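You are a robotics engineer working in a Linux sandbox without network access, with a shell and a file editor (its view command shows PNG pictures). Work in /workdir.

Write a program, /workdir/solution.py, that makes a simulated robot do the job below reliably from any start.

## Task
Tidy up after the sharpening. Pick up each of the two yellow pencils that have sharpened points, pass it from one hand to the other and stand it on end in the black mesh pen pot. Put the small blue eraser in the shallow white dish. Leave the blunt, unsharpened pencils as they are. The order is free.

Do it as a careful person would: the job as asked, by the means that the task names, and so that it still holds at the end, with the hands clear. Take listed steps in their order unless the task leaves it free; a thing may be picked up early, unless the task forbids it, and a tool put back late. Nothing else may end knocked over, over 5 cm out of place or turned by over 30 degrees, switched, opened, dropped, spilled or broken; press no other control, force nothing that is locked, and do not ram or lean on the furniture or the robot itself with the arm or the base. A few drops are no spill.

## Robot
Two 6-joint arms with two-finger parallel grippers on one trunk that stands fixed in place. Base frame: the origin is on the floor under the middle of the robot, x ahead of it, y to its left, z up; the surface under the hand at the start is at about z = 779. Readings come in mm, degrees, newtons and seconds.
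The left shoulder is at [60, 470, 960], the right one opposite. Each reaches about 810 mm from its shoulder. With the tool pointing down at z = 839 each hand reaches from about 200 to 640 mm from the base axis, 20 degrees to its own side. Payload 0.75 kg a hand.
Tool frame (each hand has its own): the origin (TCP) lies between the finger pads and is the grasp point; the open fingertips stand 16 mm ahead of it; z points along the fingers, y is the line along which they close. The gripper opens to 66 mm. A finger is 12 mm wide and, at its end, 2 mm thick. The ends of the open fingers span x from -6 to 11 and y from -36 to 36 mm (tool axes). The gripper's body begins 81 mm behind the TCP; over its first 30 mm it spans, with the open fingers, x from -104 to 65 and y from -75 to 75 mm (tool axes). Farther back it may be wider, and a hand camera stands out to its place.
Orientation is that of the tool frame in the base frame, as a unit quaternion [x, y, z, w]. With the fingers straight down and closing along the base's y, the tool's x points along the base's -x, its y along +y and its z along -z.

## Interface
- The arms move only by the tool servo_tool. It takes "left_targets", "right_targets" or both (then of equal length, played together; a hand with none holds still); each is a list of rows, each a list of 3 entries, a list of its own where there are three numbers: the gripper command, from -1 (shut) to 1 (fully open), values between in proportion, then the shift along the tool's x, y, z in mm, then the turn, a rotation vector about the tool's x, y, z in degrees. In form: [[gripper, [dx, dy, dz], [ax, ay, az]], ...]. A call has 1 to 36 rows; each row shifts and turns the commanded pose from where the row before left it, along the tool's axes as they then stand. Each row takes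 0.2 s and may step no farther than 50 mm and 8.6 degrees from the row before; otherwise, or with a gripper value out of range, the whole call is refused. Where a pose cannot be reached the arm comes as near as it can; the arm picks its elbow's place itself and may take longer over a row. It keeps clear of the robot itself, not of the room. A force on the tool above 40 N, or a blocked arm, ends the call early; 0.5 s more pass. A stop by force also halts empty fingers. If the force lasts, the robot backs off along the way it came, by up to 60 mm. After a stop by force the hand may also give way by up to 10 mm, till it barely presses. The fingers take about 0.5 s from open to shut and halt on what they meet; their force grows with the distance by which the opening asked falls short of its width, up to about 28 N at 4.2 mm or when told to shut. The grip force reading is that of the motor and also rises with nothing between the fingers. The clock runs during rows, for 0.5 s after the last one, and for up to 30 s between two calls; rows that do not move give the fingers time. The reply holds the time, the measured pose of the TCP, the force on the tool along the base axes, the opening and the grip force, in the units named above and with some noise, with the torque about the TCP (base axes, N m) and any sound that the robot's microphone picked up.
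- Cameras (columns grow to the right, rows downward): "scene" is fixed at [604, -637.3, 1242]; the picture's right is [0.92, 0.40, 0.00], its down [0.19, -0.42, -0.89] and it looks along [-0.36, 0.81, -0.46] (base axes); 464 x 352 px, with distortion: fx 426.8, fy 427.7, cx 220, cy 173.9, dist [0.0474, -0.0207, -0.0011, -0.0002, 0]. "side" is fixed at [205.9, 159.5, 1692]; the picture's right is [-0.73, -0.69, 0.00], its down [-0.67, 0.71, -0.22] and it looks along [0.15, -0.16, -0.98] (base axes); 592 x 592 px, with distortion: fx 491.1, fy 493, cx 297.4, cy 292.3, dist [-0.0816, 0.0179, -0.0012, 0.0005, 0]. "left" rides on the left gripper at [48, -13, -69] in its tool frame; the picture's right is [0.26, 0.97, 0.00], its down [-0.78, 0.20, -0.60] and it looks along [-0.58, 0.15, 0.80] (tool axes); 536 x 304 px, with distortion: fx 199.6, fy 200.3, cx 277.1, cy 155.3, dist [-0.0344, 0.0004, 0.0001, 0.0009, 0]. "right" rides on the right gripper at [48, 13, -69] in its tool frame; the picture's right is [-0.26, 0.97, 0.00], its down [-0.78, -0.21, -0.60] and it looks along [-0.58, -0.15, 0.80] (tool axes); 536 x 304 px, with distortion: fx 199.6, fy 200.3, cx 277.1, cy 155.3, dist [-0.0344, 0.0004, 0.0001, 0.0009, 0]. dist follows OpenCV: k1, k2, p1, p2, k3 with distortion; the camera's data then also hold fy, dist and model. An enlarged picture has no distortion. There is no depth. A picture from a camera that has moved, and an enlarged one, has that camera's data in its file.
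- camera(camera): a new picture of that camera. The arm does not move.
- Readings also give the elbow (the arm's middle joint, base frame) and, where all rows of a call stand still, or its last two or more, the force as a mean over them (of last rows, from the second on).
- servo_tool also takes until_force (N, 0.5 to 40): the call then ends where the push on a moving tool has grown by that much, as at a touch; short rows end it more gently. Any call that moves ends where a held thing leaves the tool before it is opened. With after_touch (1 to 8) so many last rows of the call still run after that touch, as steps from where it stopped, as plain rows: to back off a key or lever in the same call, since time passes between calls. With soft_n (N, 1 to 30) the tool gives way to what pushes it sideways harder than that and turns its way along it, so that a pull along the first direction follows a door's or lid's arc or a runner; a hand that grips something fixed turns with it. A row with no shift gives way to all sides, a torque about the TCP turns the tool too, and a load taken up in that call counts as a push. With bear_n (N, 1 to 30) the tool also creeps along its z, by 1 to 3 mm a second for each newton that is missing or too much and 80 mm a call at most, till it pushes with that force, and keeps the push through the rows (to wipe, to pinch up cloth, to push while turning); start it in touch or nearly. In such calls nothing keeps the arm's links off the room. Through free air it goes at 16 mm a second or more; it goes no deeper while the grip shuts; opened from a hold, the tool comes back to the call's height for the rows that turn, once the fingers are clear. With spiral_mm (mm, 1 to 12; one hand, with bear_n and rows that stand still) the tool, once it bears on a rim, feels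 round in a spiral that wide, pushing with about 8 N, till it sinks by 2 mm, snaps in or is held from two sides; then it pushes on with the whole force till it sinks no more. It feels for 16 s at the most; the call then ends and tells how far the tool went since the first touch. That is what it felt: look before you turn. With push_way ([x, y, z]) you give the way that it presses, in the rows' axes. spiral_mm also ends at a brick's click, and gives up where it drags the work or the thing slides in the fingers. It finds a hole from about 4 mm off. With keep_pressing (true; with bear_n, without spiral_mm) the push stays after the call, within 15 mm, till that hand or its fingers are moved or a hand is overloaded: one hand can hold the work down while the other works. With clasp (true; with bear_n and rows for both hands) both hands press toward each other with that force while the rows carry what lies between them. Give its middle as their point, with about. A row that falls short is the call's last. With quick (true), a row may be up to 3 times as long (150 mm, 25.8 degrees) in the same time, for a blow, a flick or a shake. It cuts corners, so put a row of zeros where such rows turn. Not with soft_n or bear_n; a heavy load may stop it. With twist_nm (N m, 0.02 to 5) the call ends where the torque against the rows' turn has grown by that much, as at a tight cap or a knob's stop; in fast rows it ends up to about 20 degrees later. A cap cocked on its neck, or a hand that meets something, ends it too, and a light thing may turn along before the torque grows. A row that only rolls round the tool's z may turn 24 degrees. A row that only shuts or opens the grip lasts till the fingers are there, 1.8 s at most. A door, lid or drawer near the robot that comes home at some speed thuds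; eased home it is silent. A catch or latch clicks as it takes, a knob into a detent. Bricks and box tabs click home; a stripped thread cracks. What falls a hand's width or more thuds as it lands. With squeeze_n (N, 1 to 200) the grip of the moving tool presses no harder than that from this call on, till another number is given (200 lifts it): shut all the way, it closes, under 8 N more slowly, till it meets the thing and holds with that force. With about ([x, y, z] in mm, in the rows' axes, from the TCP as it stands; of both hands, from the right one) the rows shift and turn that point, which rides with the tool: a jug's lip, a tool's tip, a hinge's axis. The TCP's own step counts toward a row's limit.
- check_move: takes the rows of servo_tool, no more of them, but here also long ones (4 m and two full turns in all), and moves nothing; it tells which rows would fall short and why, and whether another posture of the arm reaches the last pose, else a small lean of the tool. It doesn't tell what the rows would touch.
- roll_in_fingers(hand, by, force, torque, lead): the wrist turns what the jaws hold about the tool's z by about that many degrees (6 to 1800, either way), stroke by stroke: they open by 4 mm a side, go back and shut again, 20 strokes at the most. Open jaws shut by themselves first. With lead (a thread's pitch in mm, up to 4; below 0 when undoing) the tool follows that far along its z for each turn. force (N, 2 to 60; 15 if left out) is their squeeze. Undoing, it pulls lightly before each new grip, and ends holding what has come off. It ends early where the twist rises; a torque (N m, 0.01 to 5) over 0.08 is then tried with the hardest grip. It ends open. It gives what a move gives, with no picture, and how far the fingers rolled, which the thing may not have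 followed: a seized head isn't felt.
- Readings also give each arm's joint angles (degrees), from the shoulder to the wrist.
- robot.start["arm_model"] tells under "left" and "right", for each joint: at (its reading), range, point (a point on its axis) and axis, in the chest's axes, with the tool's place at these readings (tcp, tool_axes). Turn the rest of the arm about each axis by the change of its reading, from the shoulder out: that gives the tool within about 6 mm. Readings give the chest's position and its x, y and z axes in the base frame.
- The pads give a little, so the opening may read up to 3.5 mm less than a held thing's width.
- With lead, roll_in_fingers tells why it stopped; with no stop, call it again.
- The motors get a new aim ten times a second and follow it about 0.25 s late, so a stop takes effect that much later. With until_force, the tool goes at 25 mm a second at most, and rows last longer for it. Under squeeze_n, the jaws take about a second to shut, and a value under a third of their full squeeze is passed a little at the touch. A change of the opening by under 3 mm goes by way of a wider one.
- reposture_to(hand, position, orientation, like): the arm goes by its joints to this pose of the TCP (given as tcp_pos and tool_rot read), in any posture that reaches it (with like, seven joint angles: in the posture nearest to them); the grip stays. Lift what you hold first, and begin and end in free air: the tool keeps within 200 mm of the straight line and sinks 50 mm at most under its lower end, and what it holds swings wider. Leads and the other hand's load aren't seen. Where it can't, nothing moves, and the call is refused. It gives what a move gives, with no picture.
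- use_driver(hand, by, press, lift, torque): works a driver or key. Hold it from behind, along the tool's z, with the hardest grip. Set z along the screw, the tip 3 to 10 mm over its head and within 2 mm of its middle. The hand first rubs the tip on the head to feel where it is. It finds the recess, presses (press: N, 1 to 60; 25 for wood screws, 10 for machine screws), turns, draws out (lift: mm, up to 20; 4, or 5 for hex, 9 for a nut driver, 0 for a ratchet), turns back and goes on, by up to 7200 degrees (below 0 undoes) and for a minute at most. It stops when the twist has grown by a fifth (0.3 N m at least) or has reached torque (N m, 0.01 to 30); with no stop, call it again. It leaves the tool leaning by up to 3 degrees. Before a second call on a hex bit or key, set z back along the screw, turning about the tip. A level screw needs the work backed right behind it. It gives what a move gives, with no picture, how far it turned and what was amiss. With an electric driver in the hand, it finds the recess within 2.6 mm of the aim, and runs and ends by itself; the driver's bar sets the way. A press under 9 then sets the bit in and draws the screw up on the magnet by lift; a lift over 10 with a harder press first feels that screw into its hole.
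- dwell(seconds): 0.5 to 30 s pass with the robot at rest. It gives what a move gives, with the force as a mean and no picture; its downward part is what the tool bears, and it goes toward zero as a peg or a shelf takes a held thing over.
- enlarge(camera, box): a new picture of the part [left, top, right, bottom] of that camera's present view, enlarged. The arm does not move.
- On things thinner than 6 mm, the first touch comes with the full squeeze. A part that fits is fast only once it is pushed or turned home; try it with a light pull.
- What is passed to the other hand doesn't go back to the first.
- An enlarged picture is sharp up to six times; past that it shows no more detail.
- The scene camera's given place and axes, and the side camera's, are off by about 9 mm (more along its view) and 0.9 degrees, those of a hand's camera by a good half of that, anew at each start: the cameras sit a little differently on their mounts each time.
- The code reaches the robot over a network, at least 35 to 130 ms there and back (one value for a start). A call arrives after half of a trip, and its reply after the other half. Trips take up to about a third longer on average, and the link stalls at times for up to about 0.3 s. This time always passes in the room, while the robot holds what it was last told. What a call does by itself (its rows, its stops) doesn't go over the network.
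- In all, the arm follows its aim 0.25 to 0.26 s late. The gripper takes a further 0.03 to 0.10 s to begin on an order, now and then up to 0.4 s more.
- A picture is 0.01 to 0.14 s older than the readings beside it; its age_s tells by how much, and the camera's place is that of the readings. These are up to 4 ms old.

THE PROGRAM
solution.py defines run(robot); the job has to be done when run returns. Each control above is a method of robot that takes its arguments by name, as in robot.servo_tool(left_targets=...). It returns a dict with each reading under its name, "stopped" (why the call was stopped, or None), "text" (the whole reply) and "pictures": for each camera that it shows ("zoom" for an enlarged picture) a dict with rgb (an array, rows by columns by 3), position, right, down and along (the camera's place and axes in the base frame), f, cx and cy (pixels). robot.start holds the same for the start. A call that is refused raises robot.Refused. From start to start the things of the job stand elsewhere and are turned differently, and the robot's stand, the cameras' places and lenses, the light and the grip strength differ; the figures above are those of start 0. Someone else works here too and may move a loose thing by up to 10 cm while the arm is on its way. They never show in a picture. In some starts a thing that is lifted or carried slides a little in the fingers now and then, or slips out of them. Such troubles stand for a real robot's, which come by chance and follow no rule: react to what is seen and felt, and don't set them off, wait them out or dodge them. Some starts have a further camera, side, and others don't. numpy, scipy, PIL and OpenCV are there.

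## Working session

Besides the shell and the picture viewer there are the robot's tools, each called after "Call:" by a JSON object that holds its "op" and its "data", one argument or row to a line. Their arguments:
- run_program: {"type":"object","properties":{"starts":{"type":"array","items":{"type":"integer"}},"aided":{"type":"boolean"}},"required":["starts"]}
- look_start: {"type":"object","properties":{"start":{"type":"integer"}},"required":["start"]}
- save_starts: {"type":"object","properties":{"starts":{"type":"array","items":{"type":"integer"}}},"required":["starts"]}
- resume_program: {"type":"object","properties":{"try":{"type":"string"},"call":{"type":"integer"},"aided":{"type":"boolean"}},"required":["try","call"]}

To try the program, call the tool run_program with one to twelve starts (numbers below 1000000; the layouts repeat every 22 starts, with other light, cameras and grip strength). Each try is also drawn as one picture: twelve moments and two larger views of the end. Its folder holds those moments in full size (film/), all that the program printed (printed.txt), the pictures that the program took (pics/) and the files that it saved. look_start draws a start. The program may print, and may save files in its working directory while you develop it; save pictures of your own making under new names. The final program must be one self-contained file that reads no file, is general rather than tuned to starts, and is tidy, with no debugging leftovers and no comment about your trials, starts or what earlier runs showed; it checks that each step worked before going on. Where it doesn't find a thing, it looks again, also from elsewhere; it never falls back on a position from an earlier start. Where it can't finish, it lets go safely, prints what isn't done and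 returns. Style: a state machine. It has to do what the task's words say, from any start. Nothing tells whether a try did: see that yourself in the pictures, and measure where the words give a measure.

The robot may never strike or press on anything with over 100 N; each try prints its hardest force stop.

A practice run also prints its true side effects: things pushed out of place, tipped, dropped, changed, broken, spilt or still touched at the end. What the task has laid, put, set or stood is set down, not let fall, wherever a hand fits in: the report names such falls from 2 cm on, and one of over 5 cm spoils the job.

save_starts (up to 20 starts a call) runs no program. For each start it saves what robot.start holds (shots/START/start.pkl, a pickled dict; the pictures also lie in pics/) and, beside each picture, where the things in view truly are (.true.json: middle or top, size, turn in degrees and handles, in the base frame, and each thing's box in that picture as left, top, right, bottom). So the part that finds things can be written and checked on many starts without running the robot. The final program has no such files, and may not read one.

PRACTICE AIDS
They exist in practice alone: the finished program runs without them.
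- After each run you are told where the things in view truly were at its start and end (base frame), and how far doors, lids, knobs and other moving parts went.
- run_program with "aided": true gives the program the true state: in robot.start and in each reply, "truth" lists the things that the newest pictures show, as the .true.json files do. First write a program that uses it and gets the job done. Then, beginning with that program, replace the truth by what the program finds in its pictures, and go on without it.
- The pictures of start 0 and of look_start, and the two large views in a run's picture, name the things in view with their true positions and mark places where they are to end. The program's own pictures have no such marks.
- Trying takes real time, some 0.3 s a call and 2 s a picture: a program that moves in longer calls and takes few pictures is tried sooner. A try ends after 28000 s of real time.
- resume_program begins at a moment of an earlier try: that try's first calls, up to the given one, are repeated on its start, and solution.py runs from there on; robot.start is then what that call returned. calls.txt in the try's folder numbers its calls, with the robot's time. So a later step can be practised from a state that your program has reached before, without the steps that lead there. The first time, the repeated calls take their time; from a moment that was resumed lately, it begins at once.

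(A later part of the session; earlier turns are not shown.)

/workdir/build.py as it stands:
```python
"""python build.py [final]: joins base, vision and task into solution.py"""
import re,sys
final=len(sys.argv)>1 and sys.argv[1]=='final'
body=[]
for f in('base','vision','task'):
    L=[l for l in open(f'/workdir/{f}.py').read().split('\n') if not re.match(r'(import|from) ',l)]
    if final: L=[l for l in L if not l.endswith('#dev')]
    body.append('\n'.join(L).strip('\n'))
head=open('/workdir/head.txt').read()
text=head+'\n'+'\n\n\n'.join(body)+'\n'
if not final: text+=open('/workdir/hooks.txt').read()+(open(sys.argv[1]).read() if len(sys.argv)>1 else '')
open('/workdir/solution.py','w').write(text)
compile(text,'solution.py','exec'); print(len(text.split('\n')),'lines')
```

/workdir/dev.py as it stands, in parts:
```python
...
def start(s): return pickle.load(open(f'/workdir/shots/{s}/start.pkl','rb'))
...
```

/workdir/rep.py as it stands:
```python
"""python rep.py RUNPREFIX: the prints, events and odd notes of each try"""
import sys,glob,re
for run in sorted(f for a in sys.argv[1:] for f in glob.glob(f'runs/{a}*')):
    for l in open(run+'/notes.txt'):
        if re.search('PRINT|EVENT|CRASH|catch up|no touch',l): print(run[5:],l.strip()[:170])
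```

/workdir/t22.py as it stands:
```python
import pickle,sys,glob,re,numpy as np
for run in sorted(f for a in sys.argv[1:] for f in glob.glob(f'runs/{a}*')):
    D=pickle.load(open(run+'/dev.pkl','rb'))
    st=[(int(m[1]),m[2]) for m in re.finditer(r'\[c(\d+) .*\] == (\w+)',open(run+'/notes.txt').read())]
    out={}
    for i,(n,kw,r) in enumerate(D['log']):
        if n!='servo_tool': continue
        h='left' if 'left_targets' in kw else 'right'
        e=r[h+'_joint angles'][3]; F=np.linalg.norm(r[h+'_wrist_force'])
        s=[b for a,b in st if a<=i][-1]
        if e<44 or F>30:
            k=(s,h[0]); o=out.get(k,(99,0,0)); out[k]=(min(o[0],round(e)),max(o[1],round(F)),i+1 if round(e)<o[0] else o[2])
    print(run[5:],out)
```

Call:
{"op": "run_program", "data": {
  "starts": [88,91,93,94,95,96,97,99,100,102,104,106]
}}

```text
start 88: the program ran to its end; ended at 360 s after 237 calls; force stops 0; side effects: none; picture: runs/019_start88/film.png
truly, at the start (base frame, mm): sharpened pencil middle [460.0, -30.0, 789.0], turned 180.0 degrees; pen pot top [468.0, 184.0, 764.0], turned 6.0 degrees; sharpened pencil middle [459.0, -105.0, 789.0], turned -174.0 degrees; small block eraser middle [487.0, -200.0, 789.0], turned -22.0 degrees; eraser dish middle [266.0, 133.0, 770.0], turned 114.0 degrees; pen pot middle [468.0, 184.0, 809.0], turned 6.0 degrees; electric pencil sharpener middle [323.0, 341.0, 840.0], turned -96.0 degrees; steel ruler middle [303.0, -121.0, 780.0], turned -90.0 degrees; small barrel plug middle [314.0, 287.0, 781.0], turned -6.0 degrees; small block eraser middle [271.0, 157.0, 768.0], turned 117.0 degrees; small block eraser middle [287.0, 121.0, 768.0], turned 126.0 degrees; sticky note middle [500.0, -152.0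, 785.0], turned -84.0 degrees; small block eraser middle [261.0, 109.0, 768.0], turned 108.0 degrees; square work board middle [511.0, -151.0, 782.0], turned -89.0 degrees; sharpener lead middle [398.0, 422.0, 771.0]; extension cord middle [384.0, 331.0, 710.0]
truly, at the end (base frame, mm): sharpened pencil middle [479.0, 167.0, 841.0], turned 130.0 degrees; pen pot top [468.0, 184.0, 764.0], turned 7.0 degrees; sharpened pencil middle [486.0, 174.0, 843.0], turned 126.0 degrees; small block eraser middle [249.0, 145.0, 768.0], turned -69.0 degrees; eraser dish middle [267.0, 132.0, 770.0], turned 114.0 degrees; electric pencil sharpener middle [323.0, 341.0, 840.0], turned -96.0 degrees; small barrel plug middle [314.0, 287.0, 781.0], turned -6.0 degrees; steel ruler middle [303.0, -121.0, 780.0], turned -90.0 degrees; small block eraser middle [274.0, 156.0, 768.0], turned 116.0 degrees; small block eraser middle [289.0, 120.0, 768.0], turned 125.0 degrees; small block eraser middle [262.0, 108.0, 768.0], turned 108.0 degrees; pen pot middle [468.0, 184.0, 809.0], turned 7.0 degrees; sticky note middle [502.0, -151.0, 785.0], turned -84.0 degrees; sharpener lead middle [398.0, 422.0, 771.0]; square work board middle [514.0, -150.0, 782.0], turned -90.0 degrees; extension cord middle [384.0, 331.0, 710.0]

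start 91: the program ran to its end; ended at 355 s after 225 calls; force stops 0; side effects: none; picture: runs/019_start91/film.png
truly, at the start (base frame, mm): sharpened pencil middle [460.0, -80.0, 789.0], turned 180.0 degrees; pen pot top [486.0, 143.0, 764.0], turned 89.0 degrees; sharpened pencil middle [459.0, -155.0, 789.0], turned -174.0 degrees; small block eraser middle [457.0, -328.0, 789.0], turned -70.0 degrees; eraser dish middle [338.0, 108.0, 770.0], turned -85.0 degrees; small block eraser middle [325.0, 87.0, 768.0], turned -82.0 degrees; small block eraser middle [322.0, 127.0, 768.0], turned -73.0 degrees; small block eraser middle [351.0, 129.0, 768.0], turned -91.0 degrees; pen pot middle [486.0, 143.0, 809.0], turned 89.0 degrees; small barrel plug middle [314.0, 237.0, 781.0], turned -6.0 degrees; electric pencil sharpener middle [323.0, 291.0, 840.0], turned -96.0 degrees; shavings bin middle [310.0, 303.0, 859.0], turned -96.0 degrees; sticky note middle [500.0, -202.0, 785.0], turned -84.0 degrees; steel ruler middle [303.0, -171.0, 780.0], turned -90.0 degrees; square work board middle [511.0, -201.0, 782.0], turned -89.0 degrees; extension cord middle [384.0, 281.0, 710.0]
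truly, at the end (base frame, mm): sharpened pencil middle [504.0, 134.0, 841.0], turned 145.0 degrees; pen pot top [486.0, 143.0, 764.0], turned 89.0 degrees; sharpened pencil middle [494.0, 123.0, 842.0], turned 135.0 degrees; small block eraser middle [356.0, 92.0, 768.0], turned 5.0 degrees; eraser dish middle [339.0, 107.0, 770.0], turned -85.0 degrees; shavings bin middle [310.0, 303.0, 859.0], turned -96.0 degrees; electric pencil sharpener middle [323.0, 291.0, 840.0], turned -96.0 degrees; small barrel plug middle [314.0, 237.0, 781.0], turned -6.0 degrees; steel ruler middle [303.0, -171.0, 780.0], turned -90.0 degrees; small block eraser middle [323.0, 126.0, 768.0], turned -73.0 degrees; small block eraser middle [352.0, 128.0, 768.0], turned -91.0 degrees; small block eraser middle [326.0, 86.0, 768.0], turned -82.0 degrees; sharpener lead middle [398.0, 372.0, 771.0]; pen pot middle [486.0, 143.0, 809.0], turned 89.0 degrees; sticky note middle [499.0, -203.0, 785.0], turned -84.0 degrees; square work board middle [511.0, -202.0, 782.0], turned -89.0 degrees

start 93: the program ran to its end; ended at 358 s after 238 calls; force stops 0; side effects: none; picture: runs/019_start93/film.png
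truly, at the start (base frame, mm): sharpened pencil middle [460.0, -30.0, 789.0], turned 180.0 degrees; pen pot top [598.0, 128.0, 764.0], turned -74.0 degrees; sharpened pencil middle [459.0, -105.0, 789.0], turned -174.0 degrees; small block eraser middle [538.0, -208.0, 789.0], turned 83.0 degrees; eraser dish middle [267.0, 171.0, 770.0], turned 94.0 degrees; steel ruler middle [303.0, -121.0, 780.0], turned -90.0 degrees; sharpener rotor middle [323.0, 341.0, 874.0], turned to -0.0 degrees (shut 0.0, open 360.0); small block eraser middle [283.0, 152.0, 768.0], turned 106.0 degrees; small block eraser middle [254.0, 150.0, 768.0], turned 88.0 degrees; small block eraser middle [280.0, 192.0, 768.0], turned 97.0 degrees; electric pencil sharpener middle [323.0, 341.0, 840.0], turned -96.0 degrees; shavings bin middle [310.0, 353.0, 859.0], turned -96.0 degrees; small barrel plug middle [314.0, 287.0, 781.0], turned -6.0 degrees; sticky note middle [500.0, -152.0, 785.0], turned -84.0 degrees; square work board middle [511.0, -151.0, 782.0], turned -89.0 degrees; pen pot middle [598.0, 128.0, 809.0], turned -74.0 degrees
truly, at the end (base frame, mm): sharpened pencil middle [612.0, 114.0, 842.0], turned 145.0 degrees; pen pot top [598.0, 127.0, 764.0], turned -74.0 degrees; sharpened pencil middle [616.0, 121.0, 841.0], turned 145.0 degrees; small block eraser middle [258.0, 189.0, 768.0], turned -88.0 degrees; eraser dish middle [270.0, 170.0, 770.0], turned 95.0 degrees; sharpener rotor middle [323.0, 341.0, 874.0], turned to -0.0 degrees (shut 0.0, open 360.0); shavings bin middle [310.0, 353.0, 859.0], turned -96.0 degrees; electric pencil sharpener middle [323.0, 341.0, 840.0], turned -96.0 degrees; small barrel plug middle [314.0, 287.0, 781.0], turned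 -6.0 degrees; small block eraser middle [286.0, 191.0, 768.0], turned 98.0 degrees; small block eraser middle [286.0, 151.0, 768.0], turned 107.0 degrees; small block eraser middle [257.0, 149.0, 768.0], turned 88.0 degrees; steel ruler middle [303.0, -121.0, 780.0], turned -90.0 degrees; sharpener lead middle [398.0, 422.0, 771.0]; extension cord middle [384.0, 331.0, 710.0]; sticky note middle [500.0, -152.0, 785.0], turned -84.0 degrees
truly, parts that move: sharpener rotor turns from 0 (shut) to 360 (open) degrees: -0 at the start, -0 to -0 on the way, -0 at the end; clamp lever turns from -3 (shut) to 75 (open) degrees: -0.5 at the start, -0.5 to -0.5 on the way, -0.5 at the end

start 94: the program ran to its end; ended at 383 s after 249 calls; force stops 0; side effects: none; picture: runs/019_start94/film.png
truly, at the start (base frame, mm): sharpened pencil middle [460.0, -80.0, 789.0], turned 180.0 degrees; pen pot top [478.0, 22.0, 764.0], turned -23.0 degrees; sharpened pencil middle [459.0, -155.0, 789.0], turned -174.0 degrees; small block eraser middle [461.0, -283.0, 789.0], turned 15.0 degrees; eraser dish middle [320.0, 92.0, 770.0], turned -95.0 degrees; small block eraser middle [336.0, 111.0, 768.0], turned -101.0 degrees; small block eraser middle [304.0, 73.0, 768.0], turned -92.0 degrees; pen pot middle [478.0, 22.0, 809.0], turned -23.0 degrees; small block eraser middle [307.0, 113.0, 768.0], turned -83.0 degrees; sticky note middle [500.0, -202.0, 785.0], turned -84.0 degrees; square work board middle [512.0, -201.0, 782.0], turned -89.0 degrees; electric pencil sharpener middle [323.0, 291.0, 840.0], turned -96.0 degrees; small barrel plug middle [314.0, 237.0, 781.0], turned -6.0 degrees; shavings bin middle [310.0, 303.0, 859.0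], turned -96.0 degrees; steel ruler middle [303.0, -171.0, 780.0], turned -90.0 degrees; thick cable connector middle [484.0, -574.0, 788.0], turned 27.0 degrees
truly, at the end (base frame, mm): sharpened pencil middle [492.0, 8.0, 842.0], turned 134.0 degrees; pen pot top [478.0, 22.0, 764.0], turned -23.0 degrees; sharpened pencil middle [486.0, 3.0, 842.0], turned 134.0 degrees; small block eraser middle [332.0, 60.0, 768.0], turned -95.0 degrees; eraser dish middle [322.0, 90.0, 770.0], turned -95.0 degrees; shavings bin middle [310.0, 303.0, 859.0], turned -96.0 degrees; electric pencil sharpener middle [323.0, 291.0, 840.0], turned -96.0 degrees; small barrel plug middle [314.0, 237.0, 781.0], turned -6.0 degrees; steel ruler middle [303.0, -171.0, 780.0], turned -90.0 degrees; small block eraser middle [309.0, 111.0, 768.0], turned -83.0 degrees; small block eraser middle [338.0, 108.0, 768.0], turned -101.0 degrees; sharpener lead middle [398.0, 372.0, 771.0]; small block eraser middle [306.0, 71.0, 768.0], turned -92.0 degrees; extension cord middle [384.0, 281.0, 710.0]; sticky note middle [501.0, -199.0, 785.0], turned -84.0 degrees; square work board middle [513.0, -198.0, 782.0], turned -90.0 degrees

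start 95: the program ran to its end; ended at 354 s after 238 calls; force stops 0; side effects: none; picture: runs/019_start95/film.png
truly, at the start (base frame, mm): sharpened pencil middle [460.0, -80.0, 789.0], turned 180.0 degrees; pen pot top [519.0, 107.0, 764.0], turned -144.0 degrees; sharpened pencil middle [459.0, -155.0, 789.0], turned -174.0 degrees; small block eraser middle [490.0, -291.0, 789.0], turned -113.0 degrees; eraser dish middle [360.0, 108.0, 770.0], turned -174.0 degrees; small block eraser middle [339.0, 120.0, 768.0], turned -171.0 degrees; small block eraser middle [382.0, 96.0, 768.0], turned -180.0 degrees; small block eraser middle [378.0, 125.0, 768.0], turned -162.0 degrees; electric pencil sharpener middle [323.0, 291.0, 840.0], turned -96.0 degrees; small barrel plug middle [314.0, 237.0, 781.0], turned -6.0 degrees; pen pot middle [519.0, 107.0, 809.0], turned -144.0 degrees; sticky note middle [500.0, -202.0, 785.0], turned -84.0 degrees; steel ruler middle [303.0, -171.0, 780.0], turned -90.0 degrees; square work board middle [511.0, -201.0, 782.0], turned -89.0 degrees; extension cord middle [384.0, 281.0, 710.0]; sharpener lead middle [398.0, 372.0, 771.0]
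truly, at the end (base frame, mm): sharpened pencil middle [531.0, 91.0, 842.0], turned 142.0 degrees; pen pot top [519.0, 107.0, 764.0], turned -144.0 degrees; sharpened pencil middle [538.0, 99.0, 842.0], turned 145.0 degrees; small block eraser middle [340.0, 89.0, 768.0], turned -171.0 degrees; eraser dish middle [361.0, 106.0, 770.0], turned -173.0 degrees; electric pencil sharpener middle [323.0, 291.0, 840.0], turned -96.0 degrees; small barrel plug middle [314.0, 237.0, 781.0], turned -6.0 degrees; steel ruler middle [303.0, -171.0, 780.0], turned -90.0 degrees; small block eraser middle [339.0, 118.0, 768.0], turned -170.0 degrees; small block eraser middle [379.0, 123.0, 768.0], turned -161.0 degrees; sharpener lead middle [398.0, 372.0, 771.0]; small block eraser middle [382.0, 94.0, 768.0], turned -179.0 degrees; extension cord middle [384.0, 281.0, 710.0]; sticky note middle [503.0, -201.0, 785.0], turned -84.0 degrees; square work board middle [515.0, -200.0, 782.0], turned -90.0 degrees; pen pot middle [519.0, 107.0, 809.0], turned -144.0 degrees
truly, parts that move: clamp lever turns from -3 (shut) to 75 (open) degrees: -0.5 at the start, -0.5 to -0.5 on the way, -0.5 at the end
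PICK_ERASER: the eraser is not where it was

start 96: the program ran to its end; ended at 371 s after 237 calls; force stops 0; side effects: none; picture: runs/019_start96/film.png
truly, at the start (base frame, mm): sharpened pencil middle [460.0, -30.0, 789.0], turned 180.0 degrees; pen pot top [464.0, 76.0, 764.0], turned 41.0 degrees; sharpened pencil middle [459.0, -105.0, 789.0], turned -174.0 degrees; small block eraser middle [449.0, -205.0, 789.0], turned 115.0 degrees; eraser dish middle [273.0, 108.0, 770.0], turned 2.0 degrees; steel ruler middle [303.0, -121.0, 780.0], turned -90.0 degrees; small block eraser middle [294.0, 94.0, 768.0], turned 5.0 degrees; pen pot middle [464.0, 76.0, 809.0], turned 41.0 degrees; small block eraser middle [252.0, 122.0, 768.0], turned -4.0 degrees; small block eraser middle [254.0, 93.0, 768.0], turned 14.0 degrees; electric pencil sharpener middle [323.0, 341.0, 840.0], turned -96.0 degrees; sticky note middle [500.0, -152.0, 785.0], turned -84.0 degrees; small barrel plug middle [314.0, 287.0, 781.0], turned -6.0 degrees; square work board middle [511.0, -151.0, 782.0], turned -89.0 degrees; extension cord middle [384.0, 331.0, 710.0]; sharpener lead middle [398.0, 422.0, 771.0]
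truly, at the end (base frame, mm): sharpened pencil middle [477.0, 60.0, 842.0], turned 144.0 degrees; pen pot top [464.0, 76.0, 764.0], turned 42.0 degrees; sharpened pencil middle [482.0, 68.0, 842.0], turned 146.0 degrees; small block eraser middle [295.0, 119.0, 768.0], turned 0.0 degrees; eraser dish middle [274.0, 107.0, 770.0], turned 2.0 degrees; electric pencil sharpener middle [323.0, 341.0, 840.0], turned -96.0 degrees; small barrel plug middle [314.0, 287.0, 781.0], turned -6.0 degrees; steel ruler middle [303.0, -121.0, 780.0], turned -90.0 degrees; small block eraser middle [253.0, 121.0, 768.0], turned -4.0 degrees; small block eraser middle [294.0, 93.0, 768.0], turned 5.0 degrees; small block eraser middle [254.0, 92.0, 768.0], turned 14.0 degrees; pen pot middle [464.0, 76.0, 809.0], turned 42.0 degrees; sharpener lead middle [398.0, 422.0, 771.0]; sticky note middle [501.0, -152.0, 785.0], turned -84.0 degrees; extension cord middle [384.0, 331.0, 710.0]; square work board middle [513.0, -151.0, 782.0], turned -89.0 degrees

start 97: the program ran to its end; ended at 439 s after 278 calls; force stops 0; side effects: none; picture: runs/019_start97/film.png
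truly, at the start (base frame, mm): sharpened pencil middle [460.0, -30.0, 789.0], turned 180.0 degrees; pen pot top [443.0, 161.0, 764.0], turned -84.0 degrees; sharpened pencil middle [459.0, -105.0, 789.0], turned -174.0 degrees; small block eraser middle [498.0, -247.0, 789.0], turned 35.0 degrees; eraser dish middle [256.0, 145.0, 770.0], turned -158.0 degrees; steel ruler middle [303.0, -121.0, 780.0], turned -90.0 degrees; sticky note middle [500.0, -152.0, 785.0], turned -84.0 degrees; square work board middle [511.0, -151.0, 782.0], turned -89.0 degrees; pen pot middle [443.0, 161.0, 809.0], turned -84.0 degrees; small block eraser middle [280.0, 139.0, 768.0], turned -164.0 degrees; small block eraser middle [269.0, 166.0, 768.0], turned -146.0 degrees; sharpener rotor middle [323.0, 341.0, 874.0], turned to -0.0 degrees (shut 0.0, open 360.0); small block eraser middle [232.0, 151.0, 768.0], turned -155.0 degrees; electric pencil sharpener middle [323.0, 341.0, 840.0], turned -96.0 degrees; small barrel plug middle [314.0, 287.0, 781.0], turned -6.0 degrees; shavings bin middle [310.0, 353.0, 859.0], turned -96.0 degrees
truly, at the end (base frame, mm): sharpened pencil middle [456.0, 146.0, 842.0], turned 149.0 degrees; pen pot top [443.0, 161.0, 764.0], turned -84.0 degrees; sharpened pencil middle [462.0, 154.0, 841.0], turned 151.0 degrees; small block eraser middle [242.0, 123.0, 768.0], turned 24.0 degrees; eraser dish middle [257.0, 143.0, 770.0], turned -158.0 degrees; sharpener rotor middle [323.0, 341.0, 874.0], turned to -0.0 degrees (shut 0.0, open 360.0); shavings bin middle [310.0, 353.0, 859.0], turned -96.0 degrees; electric pencil sharpener middle [323.0, 341.0, 840.0], turned -96.0 degrees; small barrel plug middle [314.0, 287.0, 781.0],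 turned -6.0 degrees; small block eraser middle [270.0, 164.0, 768.0], turned -146.0 degrees; small block eraser middle [233.0, 149.0, 768.0], turned -155.0 degrees; small block eraser middle [281.0, 138.0, 768.0], turned -164.0 degrees; steel ruler middle [303.0, -121.0, 780.0], turned -90.0 degrees; pen pot middle [443.0, 161.0, 809.0], turned -84.0 degrees; sharpener lead middle [398.0, 422.0, 771.0]; extension cord middle [384.0, 331.0, 710.0]
truly, parts that move: sharpener rotor turns from 0 (shut) to 360 (open) degrees: -0 at the start, -0 to -0 on the way, -0 at the end; clamp lever turns from -3 (shut) to 75 (open) degrees: -0.5 at the start, -0.5 to -0.5 on the way, -0.5 at the end; outlet switch turns from -9 (shut) to 9 (open) degrees: 9 at the start, 9 to 9 on the way, 9 at the end

start 99: the program ran to its end; ended at 342 s after 227 calls; force stops 0; side effects: none; picture: runs/019_start99/film.png
truly, at the start (base frame, mm): sharpened pencil middle [460.0, -30.0, 789.0], turned 180.0 degrees; pen pot top [495.0, 108.0, 764.0], turned -148.0 degrees; sharpened pencil middle [459.0, -105.0, 789.0], turned -174.0 degrees; small block eraser middle [430.0, -292.0, 789.0], turned 38.0 degrees; eraser dish middle [329.0, 115.0, 770.0], turned -83.0 degrees; small block eraser middle [341.0, 137.0, 768.0], turned -89.0 degrees; small block eraser middle [312.0, 133.0, 768.0], turned -71.0 degrees; small block eraser middle [317.0, 93.0, 768.0], turned -80.0 degrees; electric pencil sharpener middle [323.0, 341.0, 840.0], turned -96.0 degrees; small barrel plug middle [314.0, 287.0, 781.0], turned -6.0 degrees; pen pot middle [495.0, 108.0, 809.0], turned -148.0 degrees; steel ruler middle [303.0, -121.0, 780.0], turned -90.0 degrees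; sticky note middle [500.0, -152.0, 785.0], turned -84.0 degrees; square work board middle [512.0, -151.0, 782.0], turned -89.0 degrees; extension cord middle [384.0, 331.0, 710.0]; sharpener lead middle [398.0, 422.0, 771.0]
truly, at the end (base frame, mm): sharpened pencil middle [508.0, 93.0, 842.0], turned 140.0 degrees; pen pot top [495.0, 108.0, 764.0], turned -148.0 degrees; sharpened pencil middle [515.0, 101.0, 842.0], turned 140.0 degrees; small block eraser middle [347.0, 90.0, 768.0], turned -82.0 degrees; eraser dish middle [330.0, 114.0, 770.0], turned -83.0 degrees; electric pencil sharpener middle [323.0, 341.0, 840.0], turned -96.0 degrees; small barrel plug middle [314.0, 287.0, 781.0], turned -6.0 degrees; steel ruler middle [303.0, -121.0, 780.0], turned -90.0 degrees; small block eraser middle [313.0, 132.0, 768.0], turned -71.0 degrees; small block eraser middle [342.0, 135.0, 768.0], turned -89.0 degrees; small block eraser middle [318.0, 92.0, 768.0], turned -80.0 degrees; sharpener lead middle [398.0, 422.0, 771.0]; pen pot middle [495.0, 108.0, 809.0], turned -148.0 degrees; extension cord middle [384.0, 331.0, 710.0]; sticky note middle [499.0, -148.0, 785.0], turned -85.0 degrees; square work board middle [510.0, -147.0, 782.0], turned -90.0 degrees

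start 100: the program ran to its end; ended at 335 s after 223 calls; force stops 0; side effects: none; picture: runs/019_start100/film.png
truly, at the start (base frame, mm): sharpened pencil middle [460.0, -30.0, 789.0], turned 180.0 degrees; pen pot top [485.0, 111.0, 764.0], turned -152.0 degrees; sharpened pencil middle [459.0, -105.0, 789.0], turned -174.0 degrees; small block eraser middle [525.0, -200.0, 789.0], turned -177.0 degrees; eraser dish middle [321.0, 152.0, 770.0], turned 142.0 degrees; steel ruler middle [303.0, -121.0, 780.0], turned -90.0 degrees; small block eraser middle [314.0, 176.0, 768.0], turned 145.0 degrees; small block eraser middle [328.0, 128.0, 768.0], turned 136.0 degrees; small block eraser middle [346.0, 151.0, 768.0], turned 154.0 degrees; sticky note middle [500.0, -152.0, 785.0], turned -84.0 degrees; electric pencil sharpener middle [323.0, 341.0, 840.0], turned -96.0 degrees; shavings bin middle [310.0, 353.0, 859.0], turned -96.0 degrees; square work board middle [511.0, -151.0, 782.0], turned -89.0 degrees; small barrel plug middle [314.0, 287.0, 781.0], turned -6.0 degrees; pen pot middle [485.0, 111.0, 809.0], turned -152.0 degrees; extension cord middle [384.0, 331.0, 710.0]
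truly, at the end (base frame, mm): sharpened pencil middle [502.0, 101.0, 841.0], turned 148.0 degrees; pen pot top [485.0, 111.0, 764.0], turned -152.0 degrees; sharpened pencil middle [507.0, 109.0, 843.0], turned 144.0 degrees; small block eraser middle [301.0, 154.0, 768.0], turned 142.0 degrees; eraser dish middle [323.0, 151.0, 770.0], turned 143.0 degrees; shavings bin middle [310.0, 353.0, 859.0], turned -96.0 degrees; electric pencil sharpener middle [323.0, 341.0, 840.0], turned -96.0 degrees; small barrel plug middle [314.0, 287.0, 781.0], turned -6.0 degrees; small block eraser middle [318.0, 177.0, 768.0], turned 146.0 degrees; steel ruler middle [303.0, -121.0, 780.0], turned -90.0 degrees; small block eraser middle [347.0, 150.0, 768.0], turned 155.0 degrees; small block eraser middle [330.0, 127.0, 768.0], turned 137.0 degrees; pen pot middle [485.0, 111.0, 809.0], turned -152.0 degrees; sharpener lead middle [398.0, 422.0, 771.0]; sticky note middle [501.0, -151.0, 785.0], turned -84.0 degrees; extension cord middle [384.0, 331.0, 710.0]

start 102: the program ran to its end; ended at 326 s after 210 calls; force stops 0; side effects: none; picture: runs/019_start102/film.png
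truly, at the start (base frame, mm): sharpened pencil middle [460.0, -80.0, 789.0], turned -180.0 degrees; pen pot top [592.0, 72.0, 764.0], turned 56.0 degrees; sharpened pencil middle [459.0, -155.0, 789.0], turned -174.0 degrees; small block eraser middle [549.0, -211.0, 789.0], turned -32.0 degrees; eraser dish middle [341.0, 63.0, 770.0], turned -102.0 degrees; sticky note middle [500.0, -202.0, 785.0], turned -84.0 degrees; steel ruler middle [303.0, -171.0, 780.0], turned -90.0 degrees; small block eraser middle [359.0, 80.0, 768.0], turned -108.0 degrees; small block eraser middle [331.0, 86.0, 768.0], turned -90.0 degrees; small block eraser middle [323.0, 46.0, 768.0], turned -99.0 degrees; square work board middle [512.0, -201.0, 782.0], turned -89.0 degrees; electric pencil sharpener middle [323.0, 291.0, 840.0], turned -96.0 degrees; small barrel plug middle [314.0, 237.0, 781.0], turned -6.0 degrees; shavings bin middle [310.0, 303.0, 859.0], turned -96.0 degrees; pen pot middle [592.0, 72.0, 809.0], turned 56.0 degrees; extension cord middle [384.0, 281.0, 710.0]
truly, at the end (base frame, mm): sharpened pencil middle [608.0, 61.0, 841.0], turned 146.0 degrees; pen pot top [592.0, 72.0, 764.0], turned 56.0 degrees; sharpened pencil middle [612.0, 67.0, 842.0], turned 146.0 degrees; small block eraser middle [348.0, 40.0, 768.0], turned -103.0 degrees; eraser dish middle [341.0, 62.0, 770.0], turned -102.0 degrees; shavings bin middle [310.0, 303.0, 859.0], turned -96.0 degrees; electric pencil sharpener middle [323.0, 291.0, 840.0], turned -96.0 degrees; small barrel plug middle [314.0, 237.0, 781.0], turned -6.0 degrees; steel ruler middle [303.0, -171.0, 780.0], turned -90.0 degrees; small block eraser middle [331.0, 84.0, 768.0], turned -90.0 degrees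; sharpener lead middle [398.0, 372.0, 771.0]; small block eraser middle [359.0, 78.0, 768.0], turned -108.0 degrees; small block eraser middle [322.0, 45.0, 768.0], turned -99.0 degrees; sticky note middle [500.0, -203.0, 785.0], turned -84.0 degrees; extension cord middle [384.0, 281.0, 710.0]; square work board middle [512.0, -202.0, 782.0], turned -89.0 degrees
truly, parts that move: clamp lever turns from -3 (shut) to 75 (open) degrees: -0.5 at the start, -0.5 to -0.5 on the way, -0.5 at the end

start 104: the program ran to its end; ended at 480 s after 300 calls; force stops 0; side effects: none; picture: runs/019_start104/film.png
truly, at the start (base frame, mm): sharpened pencil middle [460.0, -30.0, 789.0], turned 180.0 degrees; pen pot top [533.0, 70.0, 764.0], turned 1.0 degrees; sharpened pencil middle [459.0, -105.0, 789.0], turned -174.0 degrees; small block eraser middle [403.0, -290.0, 789.0], turned 52.0 degrees; eraser dish middle [379.0, 123.0, 770.0], turned -15.0 degrees; small block eraser middle [356.0, 114.0, 768.0], turned -3.0 degrees; steel ruler middle [303.0, -121.0, 780.0], turned -90.0 degrees; small block eraser middle [364.0, 142.0, 768.0], turned -21.0 degrees; small block eraser middle [395.0, 104.0, 768.0], turned -12.0 degrees; sticky note middle [500.0, -152.0, 785.0], turned -84.0 degrees; sharpener rotor middle [323.0, 341.0, 874.0], turned to -0.0 degrees (shut 0.0, open 360.0); square work board middle [511.0, -151.0, 782.0], turned -89.0 degrees; electric pencil sharpener middle [323.0, 341.0, 840.0], turned -96.0 degrees; small barrel plug middle [314.0, 287.0, 781.0], turned -6.0 degrees; pen pot middle [533.0, 70.0, 809.0], turned 1.0 degrees; shavings bin middle [310.0, 353.0, 859.0], turned -96.0 degrees
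truly, at the end (base frame, mm): sharpened pencil middle [542.0, 51.0, 842.0], turned 133.0 degrees; pen pot top [533.0, 70.0, 764.0], turned 1.0 degrees; sharpened pencil middle [551.0, 60.0, 842.0], turned 133.0 degrees; small block eraser middle [401.0, 128.0, 768.0], turned -14.0 degrees; eraser dish middle [380.0, 122.0, 770.0], turned -15.0 degrees; sharpener rotor middle [323.0, 341.0, 874.0], turned to -0.0 degrees (shut 0.0, open 360.0); shavings bin middle [310.0, 353.0, 859.0], turned -96.0 degrees; electric pencil sharpener middle [323.0, 341.0, 840.0], turned -96.0 degrees; small barrel plug middle [314.0, 287.0, 781.0], turned -6.0 degrees; steel ruler middle [303.0, -121.0, 780.0], turned -90.0 degrees; small block eraser middle [365.0, 141.0, 768.0], turned -21.0 degrees; small block eraser middle [357.0, 113.0, 768.0], turned -3.0 degrees; small block eraser middle [396.0, 102.0, 768.0], turned -12.0 degrees; sharpener lead middle [398.0, 422.0, 771.0]; sticky note middle [500.0, -150.0, 785.0], turned -85.0 degrees; extension cord middle [384.0, 331.0, 710.0]
truly, parts that move: sharpener rotor turns from 0 (shut) to 360 (open) degrees: -0 at the start, -0 to -0 on the way, -0 at the end
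PICK_ERASER: the eraser is not where it was

start 106: the program ran to its end; ended at 344 s after 226 calls; force stops 0; side effects: none; picture: runs/019_start106/film.png
truly, at the start (base frame, mm): sharpened pencil middle [460.0, -30.0, 789.0], turned 180.0 degrees; pen pot top [511.0, 65.0, 764.0], turned -83.0 degrees; sharpened pencil middle [459.0, -105.0, 789.0], turned -174.0 degrees; small block eraser middle [424.0, -160.0, 789.0], turned -165.0 degrees; eraser dish middle [365.0, 122.0, 770.0], turned 0.0 degrees; small block eraser middle [345.0, 137.0, 768.0], turned -6.0 degrees; small block eraser middle [385.0, 107.0, 768.0], turned 3.0 degrees; steel ruler middle [303.0, -121.0, 780.0], turned -90.0 degrees; small block eraser middle [345.0, 108.0, 768.0], turned 12.0 degrees; electric pencil sharpener middle [323.0, 341.0, 840.0], turned -96.0 degrees; sticky note middle [500.0, -152.0, 785.0], turned -84.0 degrees; small barrel plug middle [314.0, 287.0, 781.0], turned -6.0 degrees; square work board middle [511.0, -151.0, 782.0], turned -89.0 degrees; pen pot middle [511.0, 65.0, 809.0], turned -83.0 degrees; extension cord middle [384.0, 331.0, 710.0]; sharpener lead middle [398.0, 422.0, 771.0]
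truly, at the end (base frame, mm): sharpened pencil middle [525.0, 51.0, 841.0], turned 136.0 degrees; pen pot top [511.0, 65.0, 764.0], turned -83.0 degrees; sharpened pencil middle [520.0, 45.0, 842.0], turned 137.0 degrees; small block eraser middle [391.0, 136.0, 768.0], turned -180.0 degrees; eraser dish middle [368.0, 124.0, 770.0], turned 0.0 degrees; electric pencil sharpener middle [323.0, 341.0, 840.0], turned -96.0 degrees; small barrel plug middle [314.0, 287.0, 781.0], turned -6.0 degrees; steel ruler middle [303.0, -121.0, 780.0], turned -90.0 degrees; small block eraser middle [348.0, 137.0, 768.0], turned -6.0 degrees; small block eraser middle [348.0, 108.0, 768.0], turned 12.0 degrees; small block eraser middle [388.0, 103.0, 768.0], turned 2.0 degrees; sharpener lead middle [398.0, 422.0, 771.0]; sticky note middle [501.0, -153.0, 785.0], turned -84.0 degrees; extension cord middle [384.0, 331.0, 710.0]; square work board middle [512.0, -152.0, 782.0], turned -89.0 degrees; pen pot middle [511.0, 65.0, 809.0], turned -83.0 degrees
```

```bash
cd /workdir; python rep.py 019; python t22.py 019; grep -E "==|inspect|leads" runs/019_start97/notes.txt | cut -c1-190 | head -50; echo; grep -E "==|inspect|leads|PRINT" runs/019_start104/notes.txt | cut -c1-190 | head -60
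```

```text
019_start104 [c243 v58 379s] PRINT PICK_ERASER: the eraser is not where it was
019_start91 [c58 v18 95s] catch up {'left hand out of reach, approached as far as the arm can': "row 2 (row 2: the arm can't take that pose from this posture; short by 7.0 mm and 0.0
019_start95 [c146 v42 220s] PRINT PICK_ERASER: the eraser is not where it was
019_start97 [c174 v54 281s] catch up {'left hand out of reach, approached as far as the arm can': "row 6 (row 6: the arm can't take that pose from this posture; short by 9.0 mm and 0
019_start100 {}
019_start102 {('STAND_PENCIL', 'r'): (49, 31, 50), ('CHECK_POT', 'r'): (48, 31, 130), ('PICK_ERASER', 'r'): (51, 30, 137)}
019_start104 {('PICK_ERASER', 'l'): (57, 30, 269)}
019_start106 {('LAY_DOWN', 'r'): (51, 31, 163)}
019_start88 {('PICK_PENCIL', 'r'): (54, 33, 18), ('LAY_DOWN', 'r'): (48, 31, 170), ('PICK_ERASER', 'l'): (53, 31, 188)}
019_start91 {}
019_start93 {}
019_start94 {('PICK_ERASER', 'l'): (53, 32, 217)}
019_start95 {}
019_start96 {('PICK_PENCIL', 'r'): (50, 33, 22)}
019_start97 {('PICK_ERASER', 'l'): (58, 30, 241)}
019_start99 {}
[c0 v-1 0s] == SURVEY
[c1 v0 0s] leads [(0.82, [294.0, 280.0]), (0.67, [648.0, 286.0]), (0.6, [462.0, 286.0]), (0.57, [690.0, -284.0])]
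[c3 v1 8s] inspect dish left [294. 280. 780.] None False
[c5 v2 12s] inspect dish left [648. 286. 780.] Sighting(score=0.38444218039512634, pos=([819.42, 268.69, 778.24]), yaw=(84.0625)) False
[c7 v3 16s] inspect dish left [819.42 268.69 778.24] Sighting(score=0.36885523796081543, pos=([834.21, 260.57, 760.18]), yaw=(82.5)) False
[c9 v4 21s] inspect dish left [834.21 260.57 760.18] Sighting(score=0.2080325037240982, pos=([805.29, 300.22, 796.37]), yaw=(117.1875)) False
[c11 v5 26s] inspect dish left [462. 286. 780.] None False
[c13 v6 29s] leads [(0.81, [294.0, 280.0]), (0.67, [648.0, 286.0]), (0.6, [468.0, 286.0]), (0.56, [690.0, -284.0])]
[c17 v8 35s] inspect dish left [276. 126. 780.] Sighting(score=0.8187736868858337, pos=([262.4 , 136.94, 775.09]), yaw=(24.6875)) True
[c18 v9 35s] leads [(0.78, [435.0, 121.0]), (0.23, [693.0, -35.0]), (0.21, [309.0, -59.0]), (0.15, [315.0, -215.0])]
[c20 v10 38s] inspect pot left [435. 121. 764.] Sighting(score=np.float32(0.98492634), pos=([452., 156., 764.]), yaw=0.0) True
[c22 v11 40s] inspect pot left [452. 156. 764.] Sighting(score=np.float32(0.9588962), pos=([457., 155., 764.]), yaw=0.0) True
[c23 v11 43s] == CHOOSE
[c23 v11 43s] == PICK_PENCIL
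[c24 v12 43s] leads [(0.32, [456.0, -140.0]), (0.23, [474.0, -60.0]), (0.03, [262.0, -450.0])]
[c26 v13 46s] inspect sharpened pencil right [ 456.  -140.   788.9] Sighting(score=0.5210740566253662, pos=([ 458.99, -113.9 ,  788.9 ]), yaw=5.999999999999999) True
[c46 v16 70s] == PASS_PENCIL
[c62 v22 94s] == STAND_PENCIL
[c89 v27 140s] == CHECK_POT
[c96 v31 152s] == CHOOSE
[c96 v31 152s] == PICK_PENCIL
[c99 v32 160s] inspect sharpened pencil left [457. 155. 789.] None False
[c100 v33 160s] leads [(0.45, [512.0, -58.0]), (0.36, [430.0, -222.0])]
[c103 v34 170s] inspect sharpened pencil right [512.  -58.  788.9] None False
[c105 v35 176s] inspect sharpened pencil right [ 430.  -222.   788.9] None False
[c107 v36 181s] leads [(0.47, [512.0, -58.0])]
[c112 v38 196s] inspect sharpened pencil right [478.  -32.  788.9] Sighting(score=0.527198314666748, pos=([462. , -38. , 788.9]), yaw=0.0) True
[c128 v41 215s] == PASS_PENCIL
[c152 v51 244s] == STAND_PENCIL
[c175 v54 284s] == CHECK_POT
[c182 v58 293s] == CHOOSE
[c182 v58 293s] == PICK_ERASER
[c183 v59 293s] leads [(0.4, [496.0, -290.0])]
[c185 v60 299s] inspect blue eraser right [ 496.17 -289.96  789.5 ] Sighting(score=0.7639361172914505, pos=([ 495.  , -249.25,  789.5 ]), yaw=34.695159912109375) True
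[c187 v61 301s] inspect blue eraser right [ 495.   -249.25  789.5 ] Sighting(score=0.7709610462188721, pos=([ 495.29, -249.52,  789.5 ]), yaw=34.99196243286133) True
[c210 v64 327s] == LAY_DOWN
[c226 v64 356s] == CHOOSE
[c226 v64 356s] == PICK_ERASER
[c228 v65 360s] inspect blue eraser left [405.42 -34.16 790.49] Sighting(score=0.7282039523124695, pos=([410.09, -34.45, 790.49]), yaw=136.73568725585938) True
[c251 v68 386s] == PLACE_ERASER
[c275 v72 431s] == CHECK_DISH
[c277 v73 436s] inspect dish left [262.4  136.94 775.09] Sighting(score=0.8850980401039124, pos=([263.28, 136.26, 777.12]), yaw=(24.6875)) True
[c277 v73 436s] == CHOOSE
[c277 v73 436s] == FINISH

[c0 v-1 0s] == SURVEY
[c1 v0 0s] leads [(1.25, [378.0, 130.0]), (0.91, [684.0, -32.0]), (0.4, [378.0, 316.0]), (0.37, [462.0, -26.0])]
[c3 v1 6s] inspect dish left [378. 130. 780.] Sighting(score=0.83632892370224, pos=([381.27, 119.8 , 773.07]), yaw=(167.8125)) True
[c4 v2 6s] leads [(1.0, [525.0, 61.0]), (0.18, [285.0, -23.0]), (0.17, [285.0, -179.0]), (0.14, [291.0, -311.0])]
[c6 v3 10s] inspect pot left [525.  61. 764.] Sighting(score=np.float32(0.99115044), pos=([530.,  66., 764.]), yaw=0.0) True
[c7 v3 13s] == CHOOSE
[c7 v3 13s] == PICK_PENCIL
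[c8 v4 13s] leads [(0.53, [448.0, -38.0]), (0.5, [446.0, -114.0]), (0.15, [648.0, -128.0])]
[c10 v5 18s] inspect sharpened pencil right [448.  -38.  788.9] Sighting(score=0.6993231773376465, pos=([485.14, -32.54, 788.9 ]), yaw=5.72403950653501) True
[c12 v6 21s] inspect sharpened pencil right [485.14 -32.54 788.9 ] Sighting(score=0.7449130415916443, pos=([481.26, -37.17, 788.9 ]), yaw=5.450484918005022) True
[c49 v10 68s] == PASS_PENCIL
[c72 v18 102s] == STAND_PENCIL
[c98 v23 149s] == CHECK_POT
[c105 v27 162s] == CHOOSE
[c105 v27 162s] == PICK_PENCIL
[c107 v28 166s] inspect sharpened pencil right [ 489.99 -112.39  788.9 ] Sighting(score=0.7525854110717773, pos=([ 476.77, -113.98,  788.9 ]), yaw=12.412752248017314) True
[c136 v32 203s] == PASS_PENCIL
[c161 v40 240s] == STAND_PENCIL
[c195 v47 304s] == CHECK_POT
[c202 v51 315s] == CHOOSE
[c202 v51 315s] == PICK_ERASER
[c203 v52 315s] leads [(0.81, [385.0, -311.0])]
[c205 v53 320s] inspect blue eraser right [ 384.81 -311.29  789.5 ] Sighting(score=0.9197447448968887, pos=([ 408.97, -304.82,  789.5 ]), yaw=63.43489074707031) True
[c224 v56 344s] == LAY_DOWN
[c239 v56 373s] == CHOOSE
[c239 v56 373s] == PICK_ERASER
[c241 v57 377s] inspect blue eraser left [405.12 -30.48 788.6 ] Sighting(score=0.759052187204361, pos=([404.87, -30.79, 788.6 ]), yaw=133.2642936706543) True
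[c243 v58 379s] PRINT PICK_ERASER: the eraser is not where it was
[c243 v58 379s] == RECOVER
[c246 v58 387s] == CHOOSE
[c246 v58 387s] == PICK_ERASER
[c248 v59 390s] inspect blue eraser left [404.87 -30.79 788.6 ] Sighting(score=0.8125223964452744, pos=([410.1 , -95.75, 788.6 ]), yaw=132.8789405822754) True
[c250 v60 393s] inspect blue eraser left [410.1  -95.75 788.6 ] Sighting(score=0.784432515501976, pos=([408.07, -95.49, 788.6 ]), yaw=131.98726654052734) True
[c279 v64 428s] == PLACE_ERASER
[c297 v68 474s] == CHECK_DISH
[c299 v69 477s] inspect dish left [381.27 119.8  773.07] Sighting(score=0.8444843888282776, pos=([381.61, 119.23, 774.07]), yaw=(165.9375)) True
[c299 v69 477s] == CHOOSE
[c299 v69 477s] == FINISH
```

View /workdir/runs/019_start104/film.png

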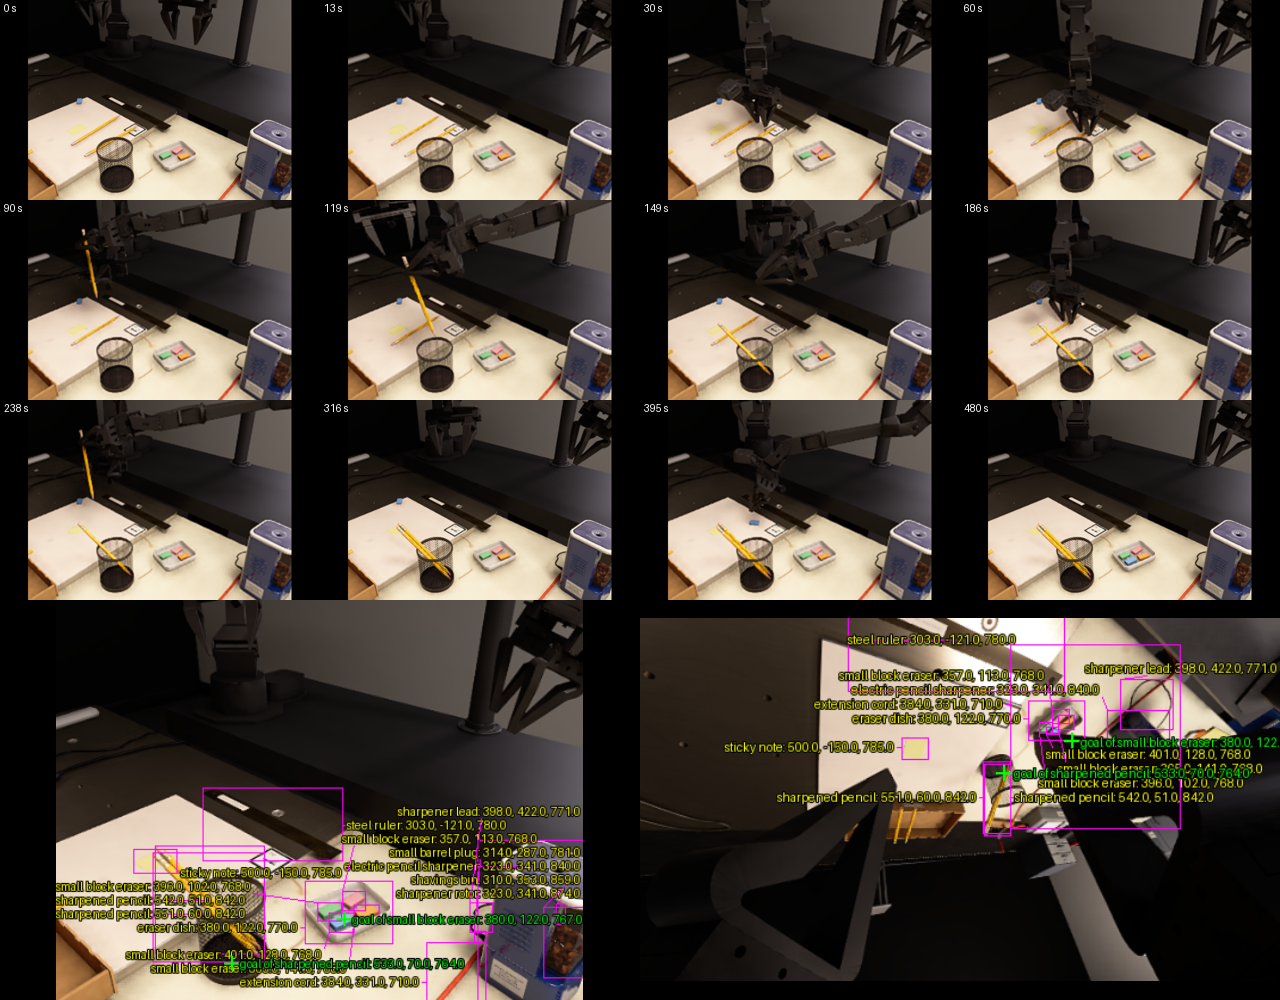

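```bash
cd /workdir && cat > x_drop.txt <<'E'
# development only: let go of the held thing once, in a chosen state, to practise the recovery
_CASES = [("PICK_PENCIL", 1, "right", 0, 0.6), ("PASS_PENCIL", 1, "right", 0, 0.4), ("STAND_PENCIL", 1, "left", 0, 0.4), ("PASS_PENCIL", 2, "right", 0, 0.8),
          ("STAND_PENCIL", 2, "left", 0, 0.7), ("LAY_DOWN", 1, "right", 0, 0.5), ("PLACE_ERASER", 1, "left", 0, 0.5), ("STAND_PENCIL", 2, "left", 1, 0.2)]
_note0 = note
_inj = dict(state=None, counts={}, case=None, done=False, seen=0)
def note(*a):
    if a[0] == '==':
        _inj['state'] = a[1]; _inj['counts'][a[1]] = _inj['counts'].get(a[1], 0) + 1
    _note0(*a)
class _Dropper:
    def __init__(s, robot): s._r, s.start, s.Refused = robot, robot.start, robot.Refused
    def __getattr__(s, name): return getattr(s._r, name)
    def servo_tool(s, **kw):
        state, nth, side, skip, share = _inj['case']
        rows = kw.get(side + '_targets')
        if rows and not _inj['done'] and _inj['state'] == state and _inj['counts'][state] == nth and rows[0][0] == -1 and len(rows) > 5:
            _inj['seen'] += 1
            if _inj['seen'] > skip:
                _inj['done'] = True
                z = [0, 0, 0]
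                r = s._r.servo_tool(**{side + '_targets': rows[:int(len(rows) * share)] + [[-0.1, z, z]] * 4 + [[-1, z, z]] * 4})
                _note0('EVENT injected drop', _inj['case'], r[side + '_tcp_pos'], r['stopped'])
                return dict(r, stopped='the held thing left the tool')
        return s._r.servo_tool(**kw)
_run0 = run
def run(robot):
    import os, re
    k = int(re.search(r'start(\d+)', os.getcwd())[1]) if re.search(r'start(\d+)', os.getcwd()) else int(abs(robot.start['left_tcp_pos'][0]) * 10)
    _inj['case'] = _CASES[k % len(_CASES)]
    _note0('EVENT case', os.getcwd(), _inj['case'])
    _run0(_Dropper(robot))
E
python build.py x_drop.txt
```

```text
1537 lines
```

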